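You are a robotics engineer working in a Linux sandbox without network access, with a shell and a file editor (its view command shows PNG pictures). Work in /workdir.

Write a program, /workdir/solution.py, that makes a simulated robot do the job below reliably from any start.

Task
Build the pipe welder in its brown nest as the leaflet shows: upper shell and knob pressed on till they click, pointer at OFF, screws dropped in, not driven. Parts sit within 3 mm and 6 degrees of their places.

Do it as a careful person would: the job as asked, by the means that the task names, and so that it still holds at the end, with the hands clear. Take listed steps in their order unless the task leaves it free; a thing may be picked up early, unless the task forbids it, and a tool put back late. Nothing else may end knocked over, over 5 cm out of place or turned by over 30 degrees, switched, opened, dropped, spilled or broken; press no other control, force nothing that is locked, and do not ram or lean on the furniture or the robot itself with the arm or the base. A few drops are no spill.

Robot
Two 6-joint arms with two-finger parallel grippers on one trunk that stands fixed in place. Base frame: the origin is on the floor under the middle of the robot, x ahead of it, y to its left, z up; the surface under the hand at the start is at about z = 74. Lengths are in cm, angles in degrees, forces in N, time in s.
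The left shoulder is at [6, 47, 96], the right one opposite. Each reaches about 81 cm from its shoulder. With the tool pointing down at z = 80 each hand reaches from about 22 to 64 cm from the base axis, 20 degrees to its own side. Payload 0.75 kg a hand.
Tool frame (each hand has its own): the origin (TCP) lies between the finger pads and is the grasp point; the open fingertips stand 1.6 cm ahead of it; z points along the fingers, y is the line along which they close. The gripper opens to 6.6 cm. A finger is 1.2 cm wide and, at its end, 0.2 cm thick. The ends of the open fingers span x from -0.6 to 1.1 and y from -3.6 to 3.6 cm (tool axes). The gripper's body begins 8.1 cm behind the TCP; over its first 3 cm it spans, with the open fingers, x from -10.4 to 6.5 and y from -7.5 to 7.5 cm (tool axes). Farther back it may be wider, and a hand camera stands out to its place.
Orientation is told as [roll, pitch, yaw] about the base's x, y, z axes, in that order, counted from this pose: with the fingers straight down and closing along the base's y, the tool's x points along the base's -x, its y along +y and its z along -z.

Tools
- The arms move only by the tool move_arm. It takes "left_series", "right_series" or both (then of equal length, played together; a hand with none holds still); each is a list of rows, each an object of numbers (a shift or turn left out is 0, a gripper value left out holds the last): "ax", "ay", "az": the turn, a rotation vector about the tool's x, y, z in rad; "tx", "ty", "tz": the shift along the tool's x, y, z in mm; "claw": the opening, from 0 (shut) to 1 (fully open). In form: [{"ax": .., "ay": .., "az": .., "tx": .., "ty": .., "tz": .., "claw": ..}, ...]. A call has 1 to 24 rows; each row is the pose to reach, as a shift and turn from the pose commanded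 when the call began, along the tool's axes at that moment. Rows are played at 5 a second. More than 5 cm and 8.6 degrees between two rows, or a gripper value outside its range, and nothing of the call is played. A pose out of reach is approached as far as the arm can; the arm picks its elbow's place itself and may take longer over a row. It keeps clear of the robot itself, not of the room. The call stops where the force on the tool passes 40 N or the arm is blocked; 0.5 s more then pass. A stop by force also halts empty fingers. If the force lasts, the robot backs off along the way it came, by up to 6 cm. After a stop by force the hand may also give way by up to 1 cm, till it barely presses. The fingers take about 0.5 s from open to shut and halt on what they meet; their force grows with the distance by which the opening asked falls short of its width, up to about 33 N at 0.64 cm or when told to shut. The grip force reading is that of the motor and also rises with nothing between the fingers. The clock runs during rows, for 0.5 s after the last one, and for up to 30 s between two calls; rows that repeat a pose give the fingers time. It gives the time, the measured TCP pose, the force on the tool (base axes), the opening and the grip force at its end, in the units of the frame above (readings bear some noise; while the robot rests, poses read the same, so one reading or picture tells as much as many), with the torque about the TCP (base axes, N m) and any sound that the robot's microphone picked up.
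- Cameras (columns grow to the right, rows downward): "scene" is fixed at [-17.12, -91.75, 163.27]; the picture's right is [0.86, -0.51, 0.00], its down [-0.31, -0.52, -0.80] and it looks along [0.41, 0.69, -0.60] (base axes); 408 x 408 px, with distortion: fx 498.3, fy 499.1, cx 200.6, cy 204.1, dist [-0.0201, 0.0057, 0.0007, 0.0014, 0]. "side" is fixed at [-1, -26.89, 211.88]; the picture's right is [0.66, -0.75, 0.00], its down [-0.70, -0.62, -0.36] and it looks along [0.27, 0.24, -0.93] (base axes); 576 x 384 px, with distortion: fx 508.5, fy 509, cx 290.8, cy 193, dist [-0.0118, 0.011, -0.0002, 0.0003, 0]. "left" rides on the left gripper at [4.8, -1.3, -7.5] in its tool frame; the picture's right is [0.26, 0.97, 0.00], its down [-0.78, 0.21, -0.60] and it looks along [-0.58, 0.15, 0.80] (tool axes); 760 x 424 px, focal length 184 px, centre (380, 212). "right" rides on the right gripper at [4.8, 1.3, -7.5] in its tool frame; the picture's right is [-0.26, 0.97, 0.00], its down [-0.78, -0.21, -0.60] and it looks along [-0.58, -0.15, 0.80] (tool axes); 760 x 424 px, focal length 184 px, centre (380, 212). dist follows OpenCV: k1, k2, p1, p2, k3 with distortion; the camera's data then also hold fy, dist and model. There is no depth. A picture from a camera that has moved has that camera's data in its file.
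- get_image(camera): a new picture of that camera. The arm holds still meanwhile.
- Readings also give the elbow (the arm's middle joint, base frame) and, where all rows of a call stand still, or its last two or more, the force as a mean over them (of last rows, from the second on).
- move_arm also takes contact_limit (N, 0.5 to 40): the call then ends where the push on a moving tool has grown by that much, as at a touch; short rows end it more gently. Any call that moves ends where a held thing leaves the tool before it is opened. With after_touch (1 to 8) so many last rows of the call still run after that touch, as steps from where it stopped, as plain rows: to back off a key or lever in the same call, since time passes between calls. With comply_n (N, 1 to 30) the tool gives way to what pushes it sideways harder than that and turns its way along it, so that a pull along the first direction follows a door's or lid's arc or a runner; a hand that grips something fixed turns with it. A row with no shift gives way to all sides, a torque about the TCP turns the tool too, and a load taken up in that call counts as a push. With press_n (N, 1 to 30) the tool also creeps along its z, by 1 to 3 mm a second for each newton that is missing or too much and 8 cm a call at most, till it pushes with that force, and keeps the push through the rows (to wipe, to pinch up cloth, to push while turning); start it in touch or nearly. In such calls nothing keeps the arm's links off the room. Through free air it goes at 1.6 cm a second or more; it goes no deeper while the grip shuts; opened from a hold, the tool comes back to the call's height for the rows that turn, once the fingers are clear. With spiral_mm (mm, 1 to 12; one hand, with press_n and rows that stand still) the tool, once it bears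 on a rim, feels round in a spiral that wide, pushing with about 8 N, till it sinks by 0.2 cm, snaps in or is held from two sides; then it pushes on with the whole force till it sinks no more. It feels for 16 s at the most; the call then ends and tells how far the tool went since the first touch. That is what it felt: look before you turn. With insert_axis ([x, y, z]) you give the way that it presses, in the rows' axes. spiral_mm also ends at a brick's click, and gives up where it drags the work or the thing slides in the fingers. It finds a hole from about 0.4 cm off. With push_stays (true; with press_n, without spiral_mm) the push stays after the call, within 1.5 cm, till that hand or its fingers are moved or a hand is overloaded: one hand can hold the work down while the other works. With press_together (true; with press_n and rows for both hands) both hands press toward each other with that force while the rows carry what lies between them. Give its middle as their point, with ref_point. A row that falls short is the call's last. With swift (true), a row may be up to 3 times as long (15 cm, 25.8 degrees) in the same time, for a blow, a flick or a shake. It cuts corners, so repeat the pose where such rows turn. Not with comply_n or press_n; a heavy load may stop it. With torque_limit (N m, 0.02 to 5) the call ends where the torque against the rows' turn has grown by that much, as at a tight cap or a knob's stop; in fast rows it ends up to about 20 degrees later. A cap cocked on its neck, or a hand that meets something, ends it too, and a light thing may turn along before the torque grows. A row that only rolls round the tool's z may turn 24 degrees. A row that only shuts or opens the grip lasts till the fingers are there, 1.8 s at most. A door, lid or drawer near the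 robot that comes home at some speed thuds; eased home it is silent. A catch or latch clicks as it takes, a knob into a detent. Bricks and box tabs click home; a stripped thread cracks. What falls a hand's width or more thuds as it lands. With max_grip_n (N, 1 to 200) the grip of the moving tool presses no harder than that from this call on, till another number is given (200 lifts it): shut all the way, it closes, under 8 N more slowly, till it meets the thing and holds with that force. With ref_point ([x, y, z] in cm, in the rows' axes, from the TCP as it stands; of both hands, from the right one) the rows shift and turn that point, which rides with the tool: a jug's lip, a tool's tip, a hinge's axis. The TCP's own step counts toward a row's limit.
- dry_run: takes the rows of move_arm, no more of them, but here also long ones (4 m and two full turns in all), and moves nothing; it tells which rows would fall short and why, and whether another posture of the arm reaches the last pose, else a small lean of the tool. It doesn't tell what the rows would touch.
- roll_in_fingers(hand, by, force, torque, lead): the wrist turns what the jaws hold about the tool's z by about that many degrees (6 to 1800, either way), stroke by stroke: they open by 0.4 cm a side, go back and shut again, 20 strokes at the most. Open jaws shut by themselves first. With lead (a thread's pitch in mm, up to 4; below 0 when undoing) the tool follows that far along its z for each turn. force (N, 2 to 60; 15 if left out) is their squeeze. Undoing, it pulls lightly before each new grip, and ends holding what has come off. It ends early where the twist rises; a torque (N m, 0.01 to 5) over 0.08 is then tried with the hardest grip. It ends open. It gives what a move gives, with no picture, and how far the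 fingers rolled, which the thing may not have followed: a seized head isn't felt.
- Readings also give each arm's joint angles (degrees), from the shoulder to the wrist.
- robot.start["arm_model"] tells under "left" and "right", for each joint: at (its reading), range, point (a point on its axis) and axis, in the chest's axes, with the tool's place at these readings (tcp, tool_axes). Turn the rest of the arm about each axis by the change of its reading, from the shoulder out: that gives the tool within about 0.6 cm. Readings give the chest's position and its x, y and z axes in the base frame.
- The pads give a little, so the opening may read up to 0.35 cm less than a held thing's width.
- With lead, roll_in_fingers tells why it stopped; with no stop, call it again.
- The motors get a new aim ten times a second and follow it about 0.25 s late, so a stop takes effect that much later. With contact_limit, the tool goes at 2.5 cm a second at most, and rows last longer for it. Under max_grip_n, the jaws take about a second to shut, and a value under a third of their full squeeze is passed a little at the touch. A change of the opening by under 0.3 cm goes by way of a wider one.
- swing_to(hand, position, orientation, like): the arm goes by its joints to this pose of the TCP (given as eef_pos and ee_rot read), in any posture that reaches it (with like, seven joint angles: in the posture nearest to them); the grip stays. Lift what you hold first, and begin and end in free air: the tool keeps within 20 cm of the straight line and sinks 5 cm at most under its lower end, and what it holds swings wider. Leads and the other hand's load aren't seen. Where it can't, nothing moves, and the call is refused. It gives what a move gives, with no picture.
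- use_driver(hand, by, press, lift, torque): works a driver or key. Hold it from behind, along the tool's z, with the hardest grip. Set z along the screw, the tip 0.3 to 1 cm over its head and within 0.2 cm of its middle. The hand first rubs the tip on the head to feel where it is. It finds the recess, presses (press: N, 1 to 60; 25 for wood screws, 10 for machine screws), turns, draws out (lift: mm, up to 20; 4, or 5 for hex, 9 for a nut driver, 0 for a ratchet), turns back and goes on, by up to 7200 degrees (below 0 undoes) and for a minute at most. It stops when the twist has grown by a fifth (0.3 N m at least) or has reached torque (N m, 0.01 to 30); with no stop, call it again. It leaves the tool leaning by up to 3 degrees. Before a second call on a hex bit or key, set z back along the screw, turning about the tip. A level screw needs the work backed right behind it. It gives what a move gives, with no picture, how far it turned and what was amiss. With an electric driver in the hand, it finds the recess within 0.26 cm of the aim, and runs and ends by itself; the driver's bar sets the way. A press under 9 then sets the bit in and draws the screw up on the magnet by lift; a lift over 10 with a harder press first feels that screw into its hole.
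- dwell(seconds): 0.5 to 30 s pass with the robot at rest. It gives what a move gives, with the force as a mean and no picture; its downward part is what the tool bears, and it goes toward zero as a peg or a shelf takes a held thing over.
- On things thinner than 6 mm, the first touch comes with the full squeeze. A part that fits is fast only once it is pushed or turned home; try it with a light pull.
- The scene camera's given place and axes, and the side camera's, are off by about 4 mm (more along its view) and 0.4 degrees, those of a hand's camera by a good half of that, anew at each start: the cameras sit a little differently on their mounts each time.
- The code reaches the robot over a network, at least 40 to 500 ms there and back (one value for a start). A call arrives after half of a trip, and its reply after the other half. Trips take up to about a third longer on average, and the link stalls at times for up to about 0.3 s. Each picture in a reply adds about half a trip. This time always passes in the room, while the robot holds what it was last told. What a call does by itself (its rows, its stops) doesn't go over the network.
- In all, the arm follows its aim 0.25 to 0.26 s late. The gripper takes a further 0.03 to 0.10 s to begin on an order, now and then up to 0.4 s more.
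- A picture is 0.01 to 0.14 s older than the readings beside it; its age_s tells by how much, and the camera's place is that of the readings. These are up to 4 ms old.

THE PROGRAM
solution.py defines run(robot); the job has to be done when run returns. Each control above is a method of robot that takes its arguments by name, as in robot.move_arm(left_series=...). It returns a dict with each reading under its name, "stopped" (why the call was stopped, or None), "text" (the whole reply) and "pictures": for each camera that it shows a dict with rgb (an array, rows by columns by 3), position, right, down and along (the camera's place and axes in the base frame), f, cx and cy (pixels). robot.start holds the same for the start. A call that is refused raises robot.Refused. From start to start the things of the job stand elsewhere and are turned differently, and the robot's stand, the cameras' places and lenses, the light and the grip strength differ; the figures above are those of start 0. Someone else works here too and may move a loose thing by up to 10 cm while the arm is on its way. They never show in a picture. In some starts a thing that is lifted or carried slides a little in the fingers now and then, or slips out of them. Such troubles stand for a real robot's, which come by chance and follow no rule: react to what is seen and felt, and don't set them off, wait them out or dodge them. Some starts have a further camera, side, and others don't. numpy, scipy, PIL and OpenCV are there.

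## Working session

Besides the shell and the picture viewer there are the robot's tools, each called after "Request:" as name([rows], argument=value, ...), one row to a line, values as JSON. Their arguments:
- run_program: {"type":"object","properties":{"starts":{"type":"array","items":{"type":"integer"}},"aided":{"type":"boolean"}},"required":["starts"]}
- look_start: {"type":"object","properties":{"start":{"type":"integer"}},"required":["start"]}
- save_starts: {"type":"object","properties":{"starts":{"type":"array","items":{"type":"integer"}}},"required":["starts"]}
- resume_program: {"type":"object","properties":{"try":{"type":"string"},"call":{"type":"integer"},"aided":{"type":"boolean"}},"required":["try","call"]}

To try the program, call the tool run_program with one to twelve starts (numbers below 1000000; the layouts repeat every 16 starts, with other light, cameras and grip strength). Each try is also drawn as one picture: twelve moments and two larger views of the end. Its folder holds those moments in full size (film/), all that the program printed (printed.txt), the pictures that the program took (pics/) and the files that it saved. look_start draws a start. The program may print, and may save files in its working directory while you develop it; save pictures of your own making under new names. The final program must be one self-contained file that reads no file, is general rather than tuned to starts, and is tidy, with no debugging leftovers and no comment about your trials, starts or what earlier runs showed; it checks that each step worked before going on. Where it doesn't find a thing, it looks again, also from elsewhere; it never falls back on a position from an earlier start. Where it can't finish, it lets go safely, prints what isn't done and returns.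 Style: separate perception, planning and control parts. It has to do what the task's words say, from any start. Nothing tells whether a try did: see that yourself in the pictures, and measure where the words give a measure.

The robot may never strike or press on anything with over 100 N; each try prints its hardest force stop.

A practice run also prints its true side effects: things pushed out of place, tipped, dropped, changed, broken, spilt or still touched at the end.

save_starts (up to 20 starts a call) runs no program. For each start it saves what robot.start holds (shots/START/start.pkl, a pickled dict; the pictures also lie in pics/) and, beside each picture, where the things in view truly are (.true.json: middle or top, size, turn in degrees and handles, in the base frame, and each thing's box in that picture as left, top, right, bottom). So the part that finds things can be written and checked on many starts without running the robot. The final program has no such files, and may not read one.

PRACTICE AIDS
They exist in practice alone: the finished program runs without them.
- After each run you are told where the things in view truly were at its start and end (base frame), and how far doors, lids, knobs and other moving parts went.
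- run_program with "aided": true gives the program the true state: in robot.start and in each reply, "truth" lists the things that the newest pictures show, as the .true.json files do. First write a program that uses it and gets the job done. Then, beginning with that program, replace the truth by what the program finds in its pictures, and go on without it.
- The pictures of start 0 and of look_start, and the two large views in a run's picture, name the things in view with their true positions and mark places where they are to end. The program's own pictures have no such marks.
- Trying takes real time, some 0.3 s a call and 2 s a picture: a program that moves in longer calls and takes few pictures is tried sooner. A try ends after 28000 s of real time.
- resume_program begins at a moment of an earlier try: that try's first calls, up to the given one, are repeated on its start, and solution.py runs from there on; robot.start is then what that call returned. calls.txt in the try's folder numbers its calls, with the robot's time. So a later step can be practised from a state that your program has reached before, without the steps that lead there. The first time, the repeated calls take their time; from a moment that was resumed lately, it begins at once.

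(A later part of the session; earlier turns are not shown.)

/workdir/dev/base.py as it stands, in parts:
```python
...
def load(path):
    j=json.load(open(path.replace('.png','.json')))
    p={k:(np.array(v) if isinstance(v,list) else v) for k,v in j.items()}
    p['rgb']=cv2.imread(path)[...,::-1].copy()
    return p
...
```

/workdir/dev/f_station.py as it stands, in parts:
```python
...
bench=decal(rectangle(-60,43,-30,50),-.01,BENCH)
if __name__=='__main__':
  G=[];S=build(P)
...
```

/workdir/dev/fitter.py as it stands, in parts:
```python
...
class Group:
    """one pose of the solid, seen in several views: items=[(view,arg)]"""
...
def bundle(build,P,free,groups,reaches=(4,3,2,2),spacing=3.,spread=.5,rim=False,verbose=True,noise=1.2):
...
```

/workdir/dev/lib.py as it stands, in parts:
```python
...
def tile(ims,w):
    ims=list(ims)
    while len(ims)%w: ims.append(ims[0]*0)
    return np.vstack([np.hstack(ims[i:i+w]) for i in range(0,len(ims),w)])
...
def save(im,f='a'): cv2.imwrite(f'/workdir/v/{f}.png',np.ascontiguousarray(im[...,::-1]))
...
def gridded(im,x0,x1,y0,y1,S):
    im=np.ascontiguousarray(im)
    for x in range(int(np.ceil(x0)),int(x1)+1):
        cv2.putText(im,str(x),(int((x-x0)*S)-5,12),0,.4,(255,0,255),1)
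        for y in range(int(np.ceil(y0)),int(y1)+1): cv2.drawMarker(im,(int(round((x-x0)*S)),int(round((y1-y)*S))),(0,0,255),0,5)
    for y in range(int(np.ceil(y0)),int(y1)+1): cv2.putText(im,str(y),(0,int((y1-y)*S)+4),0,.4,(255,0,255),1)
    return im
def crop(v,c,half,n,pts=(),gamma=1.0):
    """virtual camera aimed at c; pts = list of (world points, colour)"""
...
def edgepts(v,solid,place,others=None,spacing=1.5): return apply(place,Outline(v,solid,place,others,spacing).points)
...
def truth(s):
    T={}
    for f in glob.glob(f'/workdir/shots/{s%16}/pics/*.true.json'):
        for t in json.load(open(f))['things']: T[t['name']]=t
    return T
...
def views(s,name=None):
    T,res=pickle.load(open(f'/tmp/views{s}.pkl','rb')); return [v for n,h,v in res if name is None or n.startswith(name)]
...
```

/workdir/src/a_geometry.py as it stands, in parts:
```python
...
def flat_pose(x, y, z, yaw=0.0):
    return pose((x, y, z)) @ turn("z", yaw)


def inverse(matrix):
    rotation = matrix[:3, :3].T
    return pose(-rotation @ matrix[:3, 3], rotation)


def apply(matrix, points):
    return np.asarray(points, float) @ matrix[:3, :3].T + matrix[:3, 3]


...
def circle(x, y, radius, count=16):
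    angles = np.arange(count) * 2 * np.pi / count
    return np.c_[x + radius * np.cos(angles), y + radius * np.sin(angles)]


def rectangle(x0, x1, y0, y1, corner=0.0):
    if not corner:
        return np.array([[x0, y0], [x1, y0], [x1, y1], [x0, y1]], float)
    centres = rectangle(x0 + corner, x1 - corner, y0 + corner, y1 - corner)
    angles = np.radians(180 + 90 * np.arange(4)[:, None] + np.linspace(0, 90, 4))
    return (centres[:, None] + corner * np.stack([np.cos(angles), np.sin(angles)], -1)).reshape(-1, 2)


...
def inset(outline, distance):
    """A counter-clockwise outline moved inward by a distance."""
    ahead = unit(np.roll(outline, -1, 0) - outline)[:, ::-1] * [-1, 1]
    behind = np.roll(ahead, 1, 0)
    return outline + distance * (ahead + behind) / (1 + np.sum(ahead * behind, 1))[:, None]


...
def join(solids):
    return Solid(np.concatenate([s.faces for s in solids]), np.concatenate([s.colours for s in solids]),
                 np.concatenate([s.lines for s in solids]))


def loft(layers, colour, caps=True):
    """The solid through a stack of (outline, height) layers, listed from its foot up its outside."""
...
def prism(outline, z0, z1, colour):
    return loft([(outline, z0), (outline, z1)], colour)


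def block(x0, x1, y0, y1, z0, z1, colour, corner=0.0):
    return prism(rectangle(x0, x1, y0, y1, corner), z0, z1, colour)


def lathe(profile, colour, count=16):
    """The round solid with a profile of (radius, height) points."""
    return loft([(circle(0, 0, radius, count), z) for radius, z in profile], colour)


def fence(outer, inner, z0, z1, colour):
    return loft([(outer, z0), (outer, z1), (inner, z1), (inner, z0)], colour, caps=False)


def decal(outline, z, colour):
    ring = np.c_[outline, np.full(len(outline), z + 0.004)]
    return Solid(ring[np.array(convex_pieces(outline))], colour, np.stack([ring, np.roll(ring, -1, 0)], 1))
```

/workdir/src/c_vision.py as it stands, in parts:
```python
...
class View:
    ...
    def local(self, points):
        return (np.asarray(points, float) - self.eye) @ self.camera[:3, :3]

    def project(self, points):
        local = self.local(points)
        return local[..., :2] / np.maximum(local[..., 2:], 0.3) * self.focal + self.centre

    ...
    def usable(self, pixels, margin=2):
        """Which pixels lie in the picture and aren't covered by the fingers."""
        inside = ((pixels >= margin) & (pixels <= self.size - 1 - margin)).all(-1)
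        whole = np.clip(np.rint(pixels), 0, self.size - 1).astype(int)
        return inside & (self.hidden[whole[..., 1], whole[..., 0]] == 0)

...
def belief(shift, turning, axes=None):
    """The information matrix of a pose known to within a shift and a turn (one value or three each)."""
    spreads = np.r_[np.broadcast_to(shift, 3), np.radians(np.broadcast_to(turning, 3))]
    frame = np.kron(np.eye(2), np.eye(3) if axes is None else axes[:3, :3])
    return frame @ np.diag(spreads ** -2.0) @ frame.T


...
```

```bash
cd /workdir/dev; cat >> lib.py <<'E'
def scan_truth(s):
    T=pickle.load(open(f'/tmp/views{s}.pkl','rb'))[0]; return T if isinstance(T,dict) else {t['name']:t for t in T}
def part_pose(s,name):
    t=truth(s)[name]; return flat_pose(t['centre'][0],t['centre'][1],t['foot_top_z'][0],t['yaw'])
def median_ortho(V,F,x0,x1,y0,y1,z,S,minel=40):
    acc=0;W=0
    xs,ys=np.meshgrid(x0+np.arange(int((x1-x0)*S))/S,y1-np.arange(int((y1-y0)*S))/S); P=apply(F,np.stack([xs,ys,0*xs+z],-1))
    for v in V:
        px=v.project(P); d=P-v.eye; D=np.linalg.norm(d,axis=-1); el=-d[...,2]/D
        w=(v.usable(px)&(v.local(P)[...,2]>1))*(el**2/D*10)**8
        im=cv2.remap(v.rgb,px.astype(np.float32),None,cv2.INTER_CUBIC).astype(float); acc=acc+im*w[...,None]; W=W+w
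    return gridded((acc/np.maximum(W,1e-30)[...,None]).clip(0,255).astype(np.uint8),x0,x1,y0,y1,S)
E
cat > t1.py <<'E'
from lib import *
ims=[]
for s in(4,9):
    F=part_pose(s,'lower shell'); V=views(s,'lower'); print(truth(s)['lower shell'],[(round(v.off,2),apply(inverse(F),v.eye).round(0).tolist()) for v in V])
    for z in(1.8,.5): ims.append(median_ortho(V,F,-7.5,7.5,-6,6,z,70))
save(tile(ims,2))
E
python t1.py
```

```text
{'name': 'lower shell', 'centre': [34.2, 28.7, 74.9], 'size': [14.1, 11.1, 1.9], 'yaw': -173.0, 'tilt': 0, 'foot_top_z': [74.0, 75.9], 'box': [442, 136, 494, 202]} [(0.07, [-2.0, -1.0, 13.0]), (0.02, [-7.0, -1.0, 9.0]), (0.05, [-0.0, -3.0, 14.0]), (0.05, [-3.0, -7.0, 9.0]), (0.02, [2.0, -3.0, 13.0]), (0.03, [3.0, -8.0, 10.0]), (0.03, [4.0, -1.0, 13.0]), (0.04, [7.0, -4.0, 10.0]), (0.04, [3.0, 2.0, 13.0]), (0.05, [8.0, 2.0, 10.0]), (0.05, [1.0, 3.0, 13.0]), (0.08, [5.0, 7.0, 10.0]), (0.05, [-1.0, 3.0, 14.0]), (0.05, [-2.0, 7.0, 9.0])]
{'name': 'lower shell', 'centre': [25.8, 23.3, 74.9], 'size': [14.1, 11.1, 1.9], 'yaw': 98.0, 'tilt': 0, 'foot_top_z': [74.0, 75.9], 'box': [429, 84, 514, 149]} [(0.02, [3.0, -2.0, 13.0]), (0.03, [6.0, -6.0, 10.0]), (0.03, [3.0, 1.0, 13.0]), (0.05, [8.0, -0.0, 10.0]), (0.03, [2.0, 3.0, 13.0]), (0.03, [6.0, 5.0, 10.0]), (0.07, [-1.0, 3.0, 13.0]), (0.07, [0.0, 8.0, 11.0]), (0.04, [-3.0, 2.0, 13.0]), (0.02, [-5.0, 6.0, 10.0]), (0.06, [-3.0, -1.0, 14.0]), (0.05, [-8.0, -0.0, 10.0])]
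```

View /workdir/v/a.png

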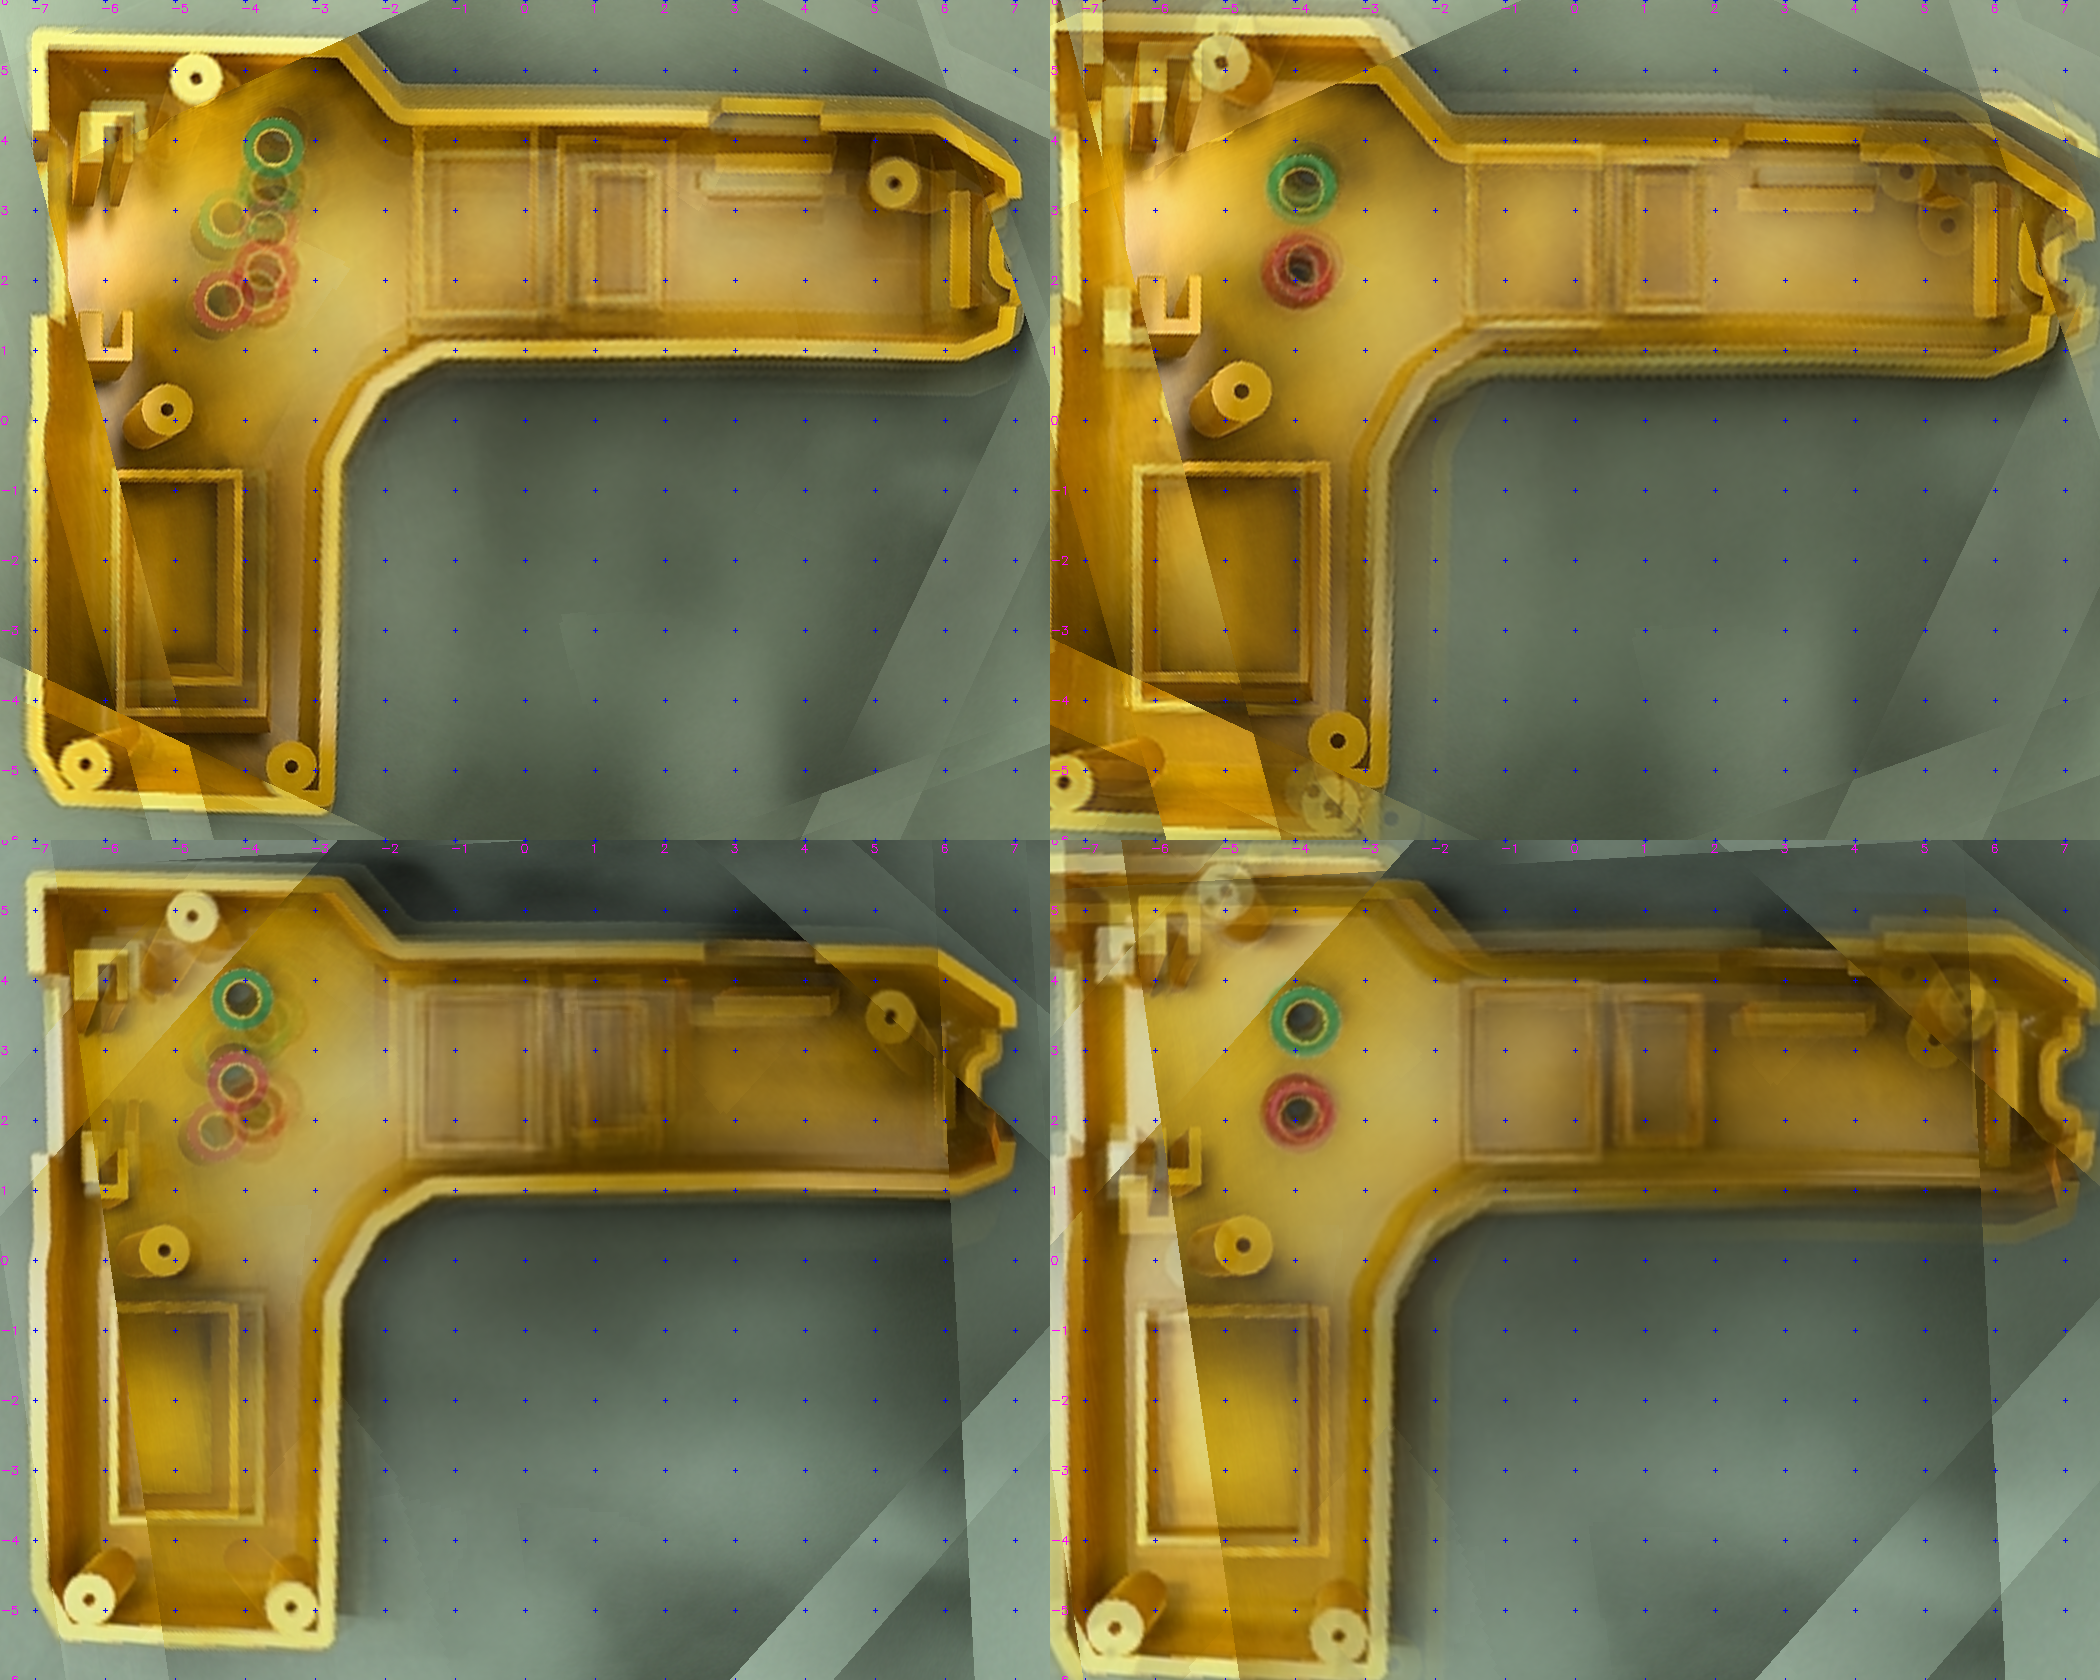

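```bash
cd /workdir/dev; cat > t1.py <<'E'
from lib import *
F=part_pose(4,'lower shell'); V=views(4,'lower'); F9=part_pose(9,'lower shell'); V9=views(9,'lower');  F3=part_pose(3,'lower shell'); V3=views(3,'lower')
ims=[crop(V[1],apply(F,[-5,2.5,1]),3.5,700),crop(V[3],apply(F,[-4.5,-2,1]),3.5,700),crop(V[9],apply(F,[4.5,2.7,1]),3.5,700),crop(V[13],apply(F,[-4.5,3,1]),3.5,700),crop(V[11],apply(F,[3,3,1]),4,700),crop(V[5],apply(F,[1,3,1]),4,700)]
save(tile(ims,3))
E
python t1.py
```

```text
(no output)
```

View /workdir/v/a.png

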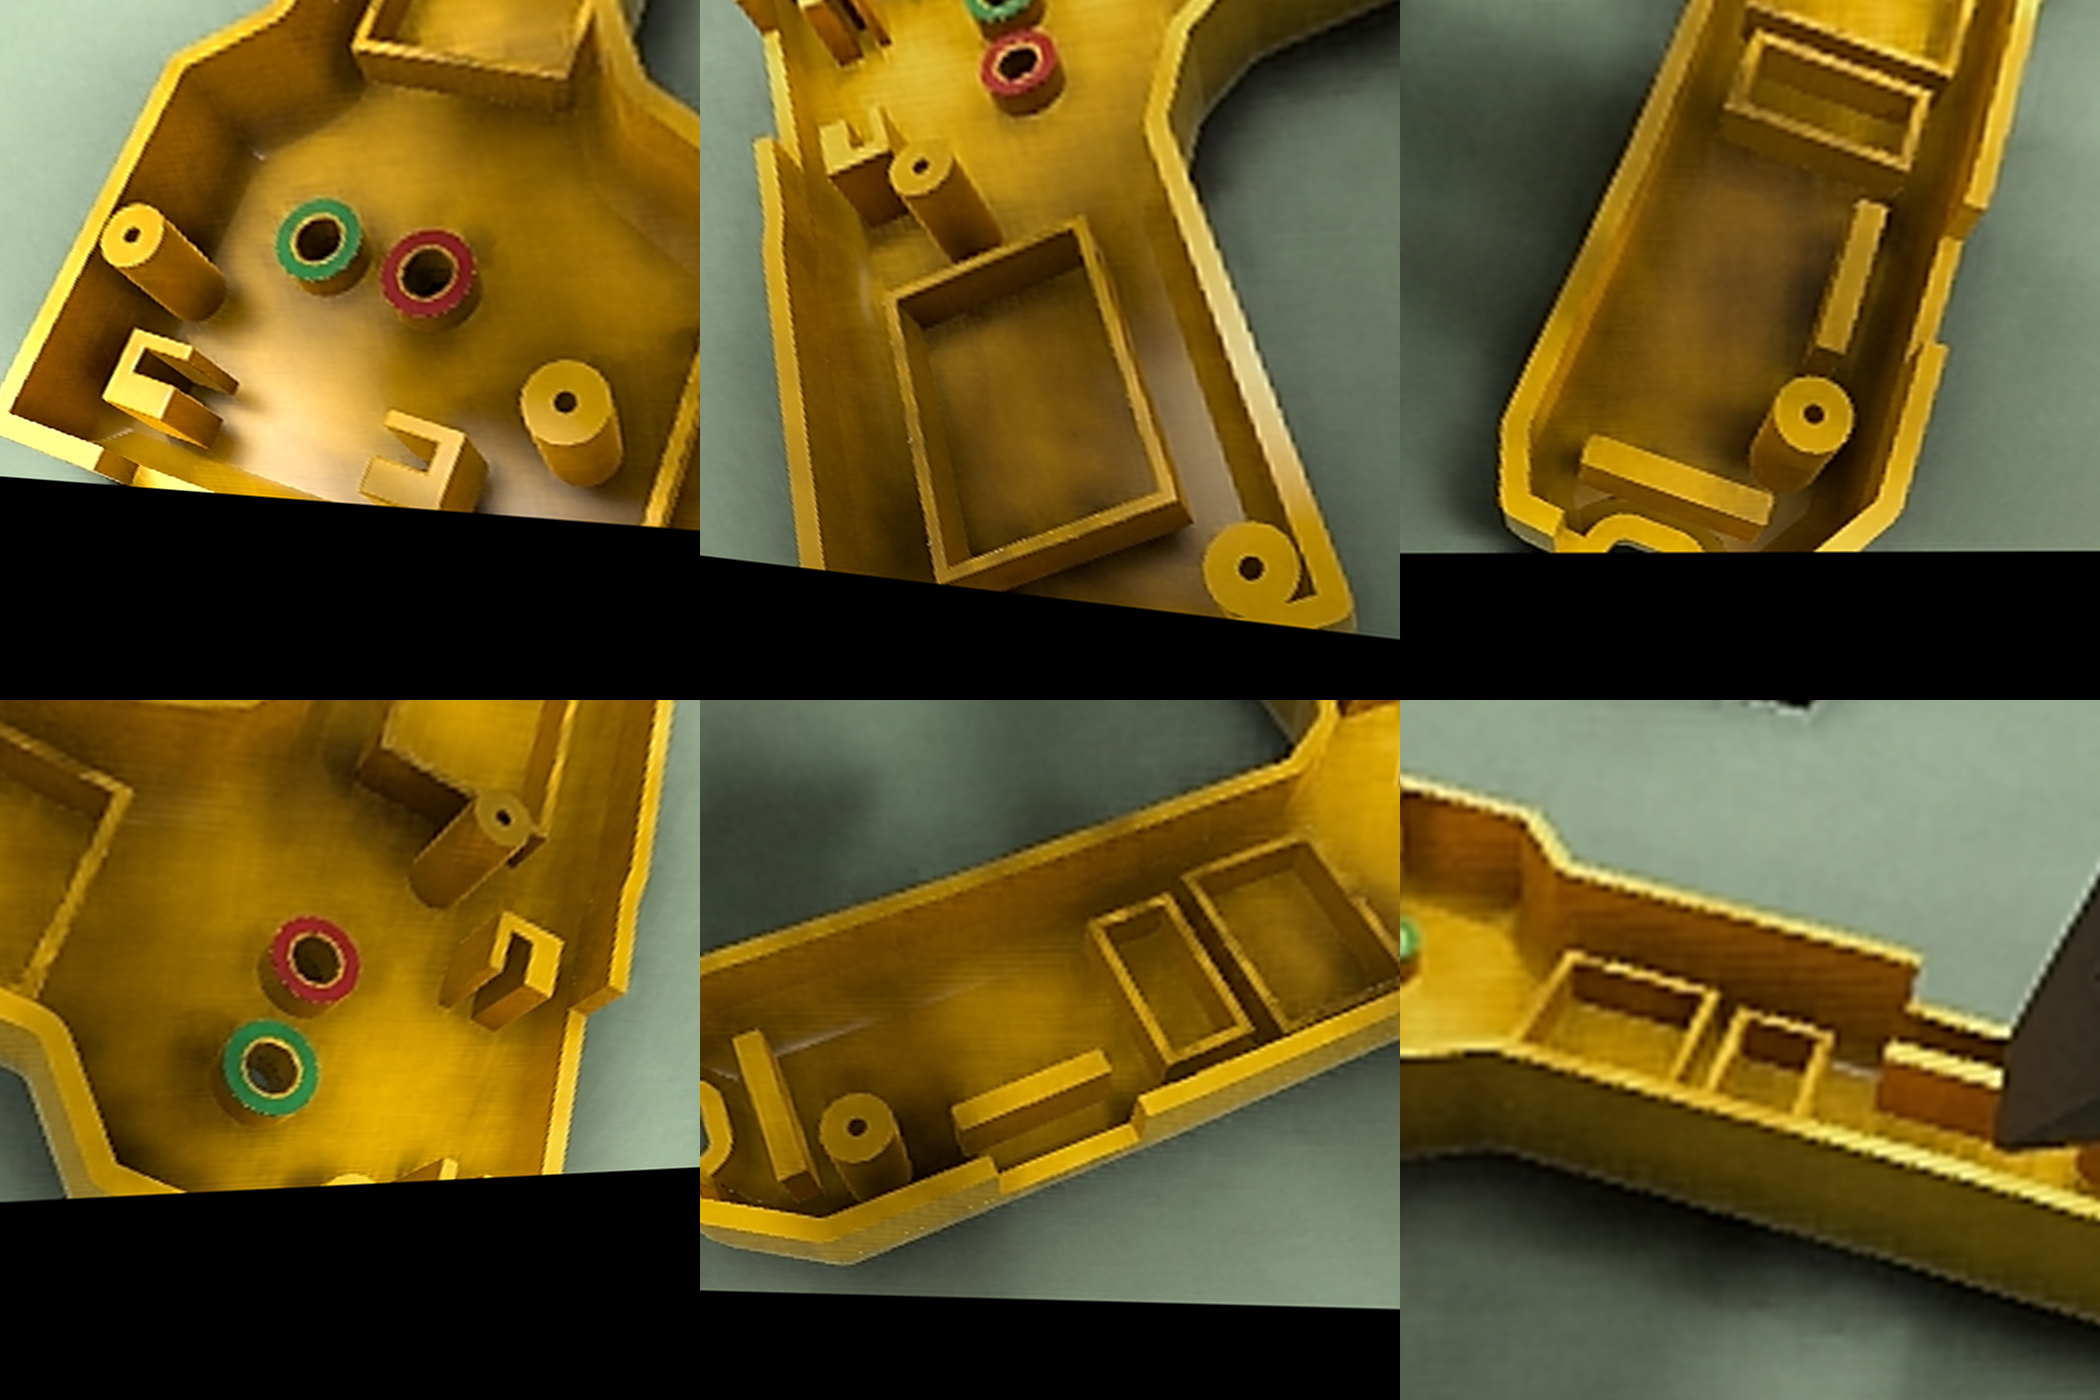

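```bash
cd /workdir/dev; cat >> fitter.py <<'E'
def part_groups(name,starts,maxoff=.1,prefix=None,prior=None):
    G=[]
    for s in starts:
        V=[v for v in views(s,prefix or name[:6]) if v.off<maxoff]; t=truth(s)[name]
        if V and t['tilt']<2: G.append(Group(part_pose(s,name),belief([.1,.1,.03],[.2,.2,1.]) if prior is None else prior,[(v,None) for v in V])); G[-1].s=s
    return G
def split(G,prior=belief(.05,.15)):
    out=[]
    for g in G:
        for it in g.items: out.append(Group(g.place.copy(),prior,[it],g.others)); out[-1].s=g.s
    return out
def sheet(G,S,half,n=360,w=6,c=(0,0,1),maxn=18,gamma=.8,dots=True,f='a'):
    it=[(g,v) for g in G for v,_ in g.items]; it=[it[i] for i in np.unique(np.linspace(0,len(it)-1,maxn).astype(int))]
    save(tile([crop(v,apply(g.place,c),half,n,[(edgepts(v,S,g.place,g.others,2.5),(255,0,0))] if dots else [],gamma) for g,v in it],w),f)
E
cat > f_lower.py <<'E'
from fitter import *
O=[(-7.05,5.55),(-7.05,-4.7),(-6.6,-5.45),(-2.75,-5.55),(-2.6,-.6),(-2.05,.4),(-1.2,.9),(6.25,.9),(7.05,1.3),(7.05,3.7),(6.,4.45),(-1.7,4.5),(-2.5,5.5)]
P=dict(top=1.9,wall=.22,rb=.4,floor=.22,h0=4.15,h1=1.45,hz=1.1,i0=1.65,i1=3.25,iz=1.2,r0=4.2,r1=2.6,rz=1.3,br=.37,bz=1.85,bh=.1,
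 sx=-3.9,s0=2.1,s1=3.35,sr=.48,sh=.25,sz=.7,ax0=-6.05,ax1=-3.65,ay0=-4.05,ay1=-.65,az=.9,aw=.15,tx0=-1.6,tx1=.35,ty0=1.4,ty1=3.9,tz=.7,cx0=.6,cx1=1.8,cy0=1.6,cy1=3.7,cz=.7,
 qx0=2.55,qx1=4.25,qy0=3.3,qy1=3.6,qz=1.1,ux0=6.,ux1=6.3,uy0=1.6,uy1=3.3,uz=1.1,mx=-6.05,mw=.37,ms=.15,m0=.9,m1=1.6,m2=3.75,m3=4.45,mb=.22,mz=1.6)
for i,(x,y) in enumerate(O): P['x%d'%i]=x;P['y%d'%i]=y
for i,(x,y) in enumerate([(-4.7,4.9),(-5.15,.15),(-6.27,-4.9),(-3.35,-4.95),(5.25,3.42)]): P['bx%d'%i]=x;P['by%d'%i]=y
def on(a,b,k,v): return a+(b-a)*(v-a[k])/(b[k]-a[k])
def walls(P):
    o=[np.array([P['x%d'%i],P['y%d'%i]]) for i in range(13)]; pts=[];rep=[];z=[]
    N={0:(1,'h'),8:(1,'i'),10:(0,'r')}
    for i in range(13):
        pts.append(o[i]);rep.append(1);z.append(P['top'])
        if i in N:
            k,n=N[i]; pts+=[on(o[i],o[i+1],k,P[n+'0']),on(o[i],o[i+1],k,P[n+'1'])];rep+=[2,2];z+=[P['top'],P[n+'z'],P[n+'z'],P['top']]
    pts=np.array(pts); R=lambda d:np.repeat(inset(pts,d),rep,0); b=P['rb']; w=P['wall']; z=np.array(z)
    return loft([(R(b),0),(R(.3*b),.3*b),(R(0),b),(R(0),z),(R(w),z),(R(w),P['floor'])],YELLOW,False)+decal(inset(np.array(o),w),P['floor'],YELLOW)
def build(P,arg=None):
    f=P['floor']; S=[walls(P)]; D=(70,45,15)
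    for i in range(5): S.append((lathe([(P['br'],f),(P['br'],P['bz'])],YELLOW,12)+decal(circle(0,0,P['bh'],8),P['bz'],D)).at(P['bx%d'%i],P['by%d'%i]))
    for y,c in((P['s0'],RED),(P['s1'],GREEN)): S.append((lathe([(P['sr'],f),(P['sr'],P['sz'])],YELLOW)+decal(circle(0,0,P['sr']),P['sz'],c)+decal(circle(0,0,P['sh']+.06),P['sz']+.004,YELLOW)+decal(circle(0,0,P['sh']),P['sz']+.008,D)).at(P['sx'],y))
    for k in 'atc': r=rectangle(*(P[k+a] for a in('x0','x1','y0','y1'))); S.append(fence(r,inset(r,P['aw']),f,P[k+'z'],YELLOW))
    for k in 'qu': S.append(block(*(P[k+a] for a in('x0','x1','y0','y1')),f,P[k+'z'],YELLOW))
    w,s,b=P['mw'],P['ms'],P['mb']
    for a,e,sg in((P['m0'],P['m1'],1),(P['m3'],P['m2'],-1)):
        u=np.array([(-w,a),(w,a),(w,e),(s,e),(s,a+sg*b),(-s,a+sg*b),(-s,e),(-w,e)])[::sg]; S.append(prism(u,f,P['mz'],YELLOW).at(P['mx']))
    return join(S)
if __name__=='__main__':
    G=part_groups('lower shell',(4,9))
    for g in G: g.others=BENCH_TOP.at(40,0,74)
    bundle(build,P,[],G,(5,3),2.)
    P['x1']=P['x0']; P=bundle(build,P,[k for k in P if k not in('x0','x1','y0','floor')],G,(6,5,4,3),2.,spread=.2)
    G=split(G); P=bundle(build,P,[k for k in P if k not in('x0','x1','y0')],G,(3,2,2),1.5,spread=.2)
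    pickle.dump(P,open('lower.pkl','wb')); sheet(G,build(P),5,740,3,(-2,1,1),6)
E
time python f_lower.py
```

```text
reach 5 n 54554 support 0.483 rms 0.781
reach 3 n 54473 support 0.375 rms 0.558
reach 6 n 54442 support 0.667 rms 0.606
reach 5 n 56287 support 0.656 rms 0.531
reach 4 n 56101 support 0.625 rms 0.469
reach 3 n 56425 support 0.572 rms 0.394
top=1.865 wall=0.239 rb=0.831 h0=4.109 h1=1.506 hz=1.182 i0=1.699 i1=3.291 iz=1.178 r0=4.158 r1=2.575 rz=1.200 br=0.364 bz=1.837 bh=0.084 sx=-3.925 s0=2.153 s1=3.485 sr=0.483 sh=0.243 sz=0.762 ax0=-6.142 ax1=-3.796 ay0=-3.957 ay1=-0.607 az=1.071 aw=0.136 tx0=-1.614 tx1=0.344 ty0=1.423 ty1=3.994 tz=0.944 cx0=0.630 cx1=1.791 cy0=1.624 cy1=3.782 cz=0.962 qx0=2.476 qx1=4.250 qy0=3.349 qy1=3.651 qz=1.185 ux0=5.856 ux1=6.162 uy0=1.605 uy1=3.391 uz=1.182 mx=-5.994 mw=0.395 ms=0.033 m0=0.971 m1=1.703 m2=3.922 m3=4.659 mb=0.202 mz=1.461 y1=-4.658(0.03) x2=-6.613(0.02) y2=-5.414 x3=-2.768 y3=-5.543 x4=-2.650 y4=-0.577(0.02) x5=-2.081(0.01) y5=0.451(0.01) x6=-1.224(0.01) y6=0.973 x7=6.316(0.02) y7=0.968 x8=6.956 y8=1.247 x9=6.982 y9=3.674 x10=5.832 y10=4.438 x11=-1.810 y11=4.563 x12=-2.618 y12=5.482 bx0=-4.744 by0=4.912 bx1=-5.177 by1=0.169 bx2=-6.241 by2=-4.823 bx3=-3.382 by3=-4.954 bx4=5.223 by4=3.455
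reach 3 n 75091 support 0.621 rms 0.346
reach 2 n 73778 support 0.615 rms 0.272
reach 2 n 74250 support 0.613 rms 0.272
top=1.885 wall=0.238 rb=0.837(0.01) floor=0.269(0.01) h0=4.105 h1=1.509 hz=1.191(0.01) i0=1.694 i1=3.281 iz=1.217(0.01) r0=4.145 r1=2.561 rz=1.210(0.01) br=0.365 bz=1.862 bh=0.085 sx=-3.918 s0=2.150 s1=3.481 sr=0.485 sh=0.239 sz=0.790(0.01) ax0=-6.133 ax1=-3.780 ay0=-3.953 ay1=-0.602 az=1.093 aw=0.138 tx0=-1.618 tx1=0.338 ty0=1.421 ty1=3.982 tz=0.985 cx0=0.623 cx1=1.783 cy0=1.622 cy1=3.775 cz=0.995(0.01) qx0=2.460 qx1=4.237 qy0=3.342 qy1=3.644 qz=1.206(0.01) ux0=5.838 ux1=6.142 uy0=1.602 uy1=3.386 uz=1.204(0.01) mx=-5.979 mw=0.395 ms=0.034 m0=0.968 m1=1.705 m2=3.913 m3=4.653 mb=0.206 mz=1.492 y1=-4.650(0.03) x2=-6.613(0.02) y2=-5.403 x3=-2.755 y3=-5.527 x4=-2.642 y4=-0.575(0.01) x5=-2.080 y5=0.446(0.01) x6=-1.225(0.01) y6=0.969 x7=6.294(0.02) y7=0.966 x8=6.937 y8=1.239 x9=6.971 y9=3.665 x10=5.808(0.01) y10=4.432 x11=-1.817 y11=4.559 x12=-2.625 y12=5.477 bx0=-4.732 by0=4.908 bx1=-5.164 by1=0.173 bx2=-6.234 by2=-4.822 bx3=-3.369 by3=-4.945 bx4=5.206 by4=3.446
real	0m12.964s
user	0m12.584s
sys	0m0.363s
```

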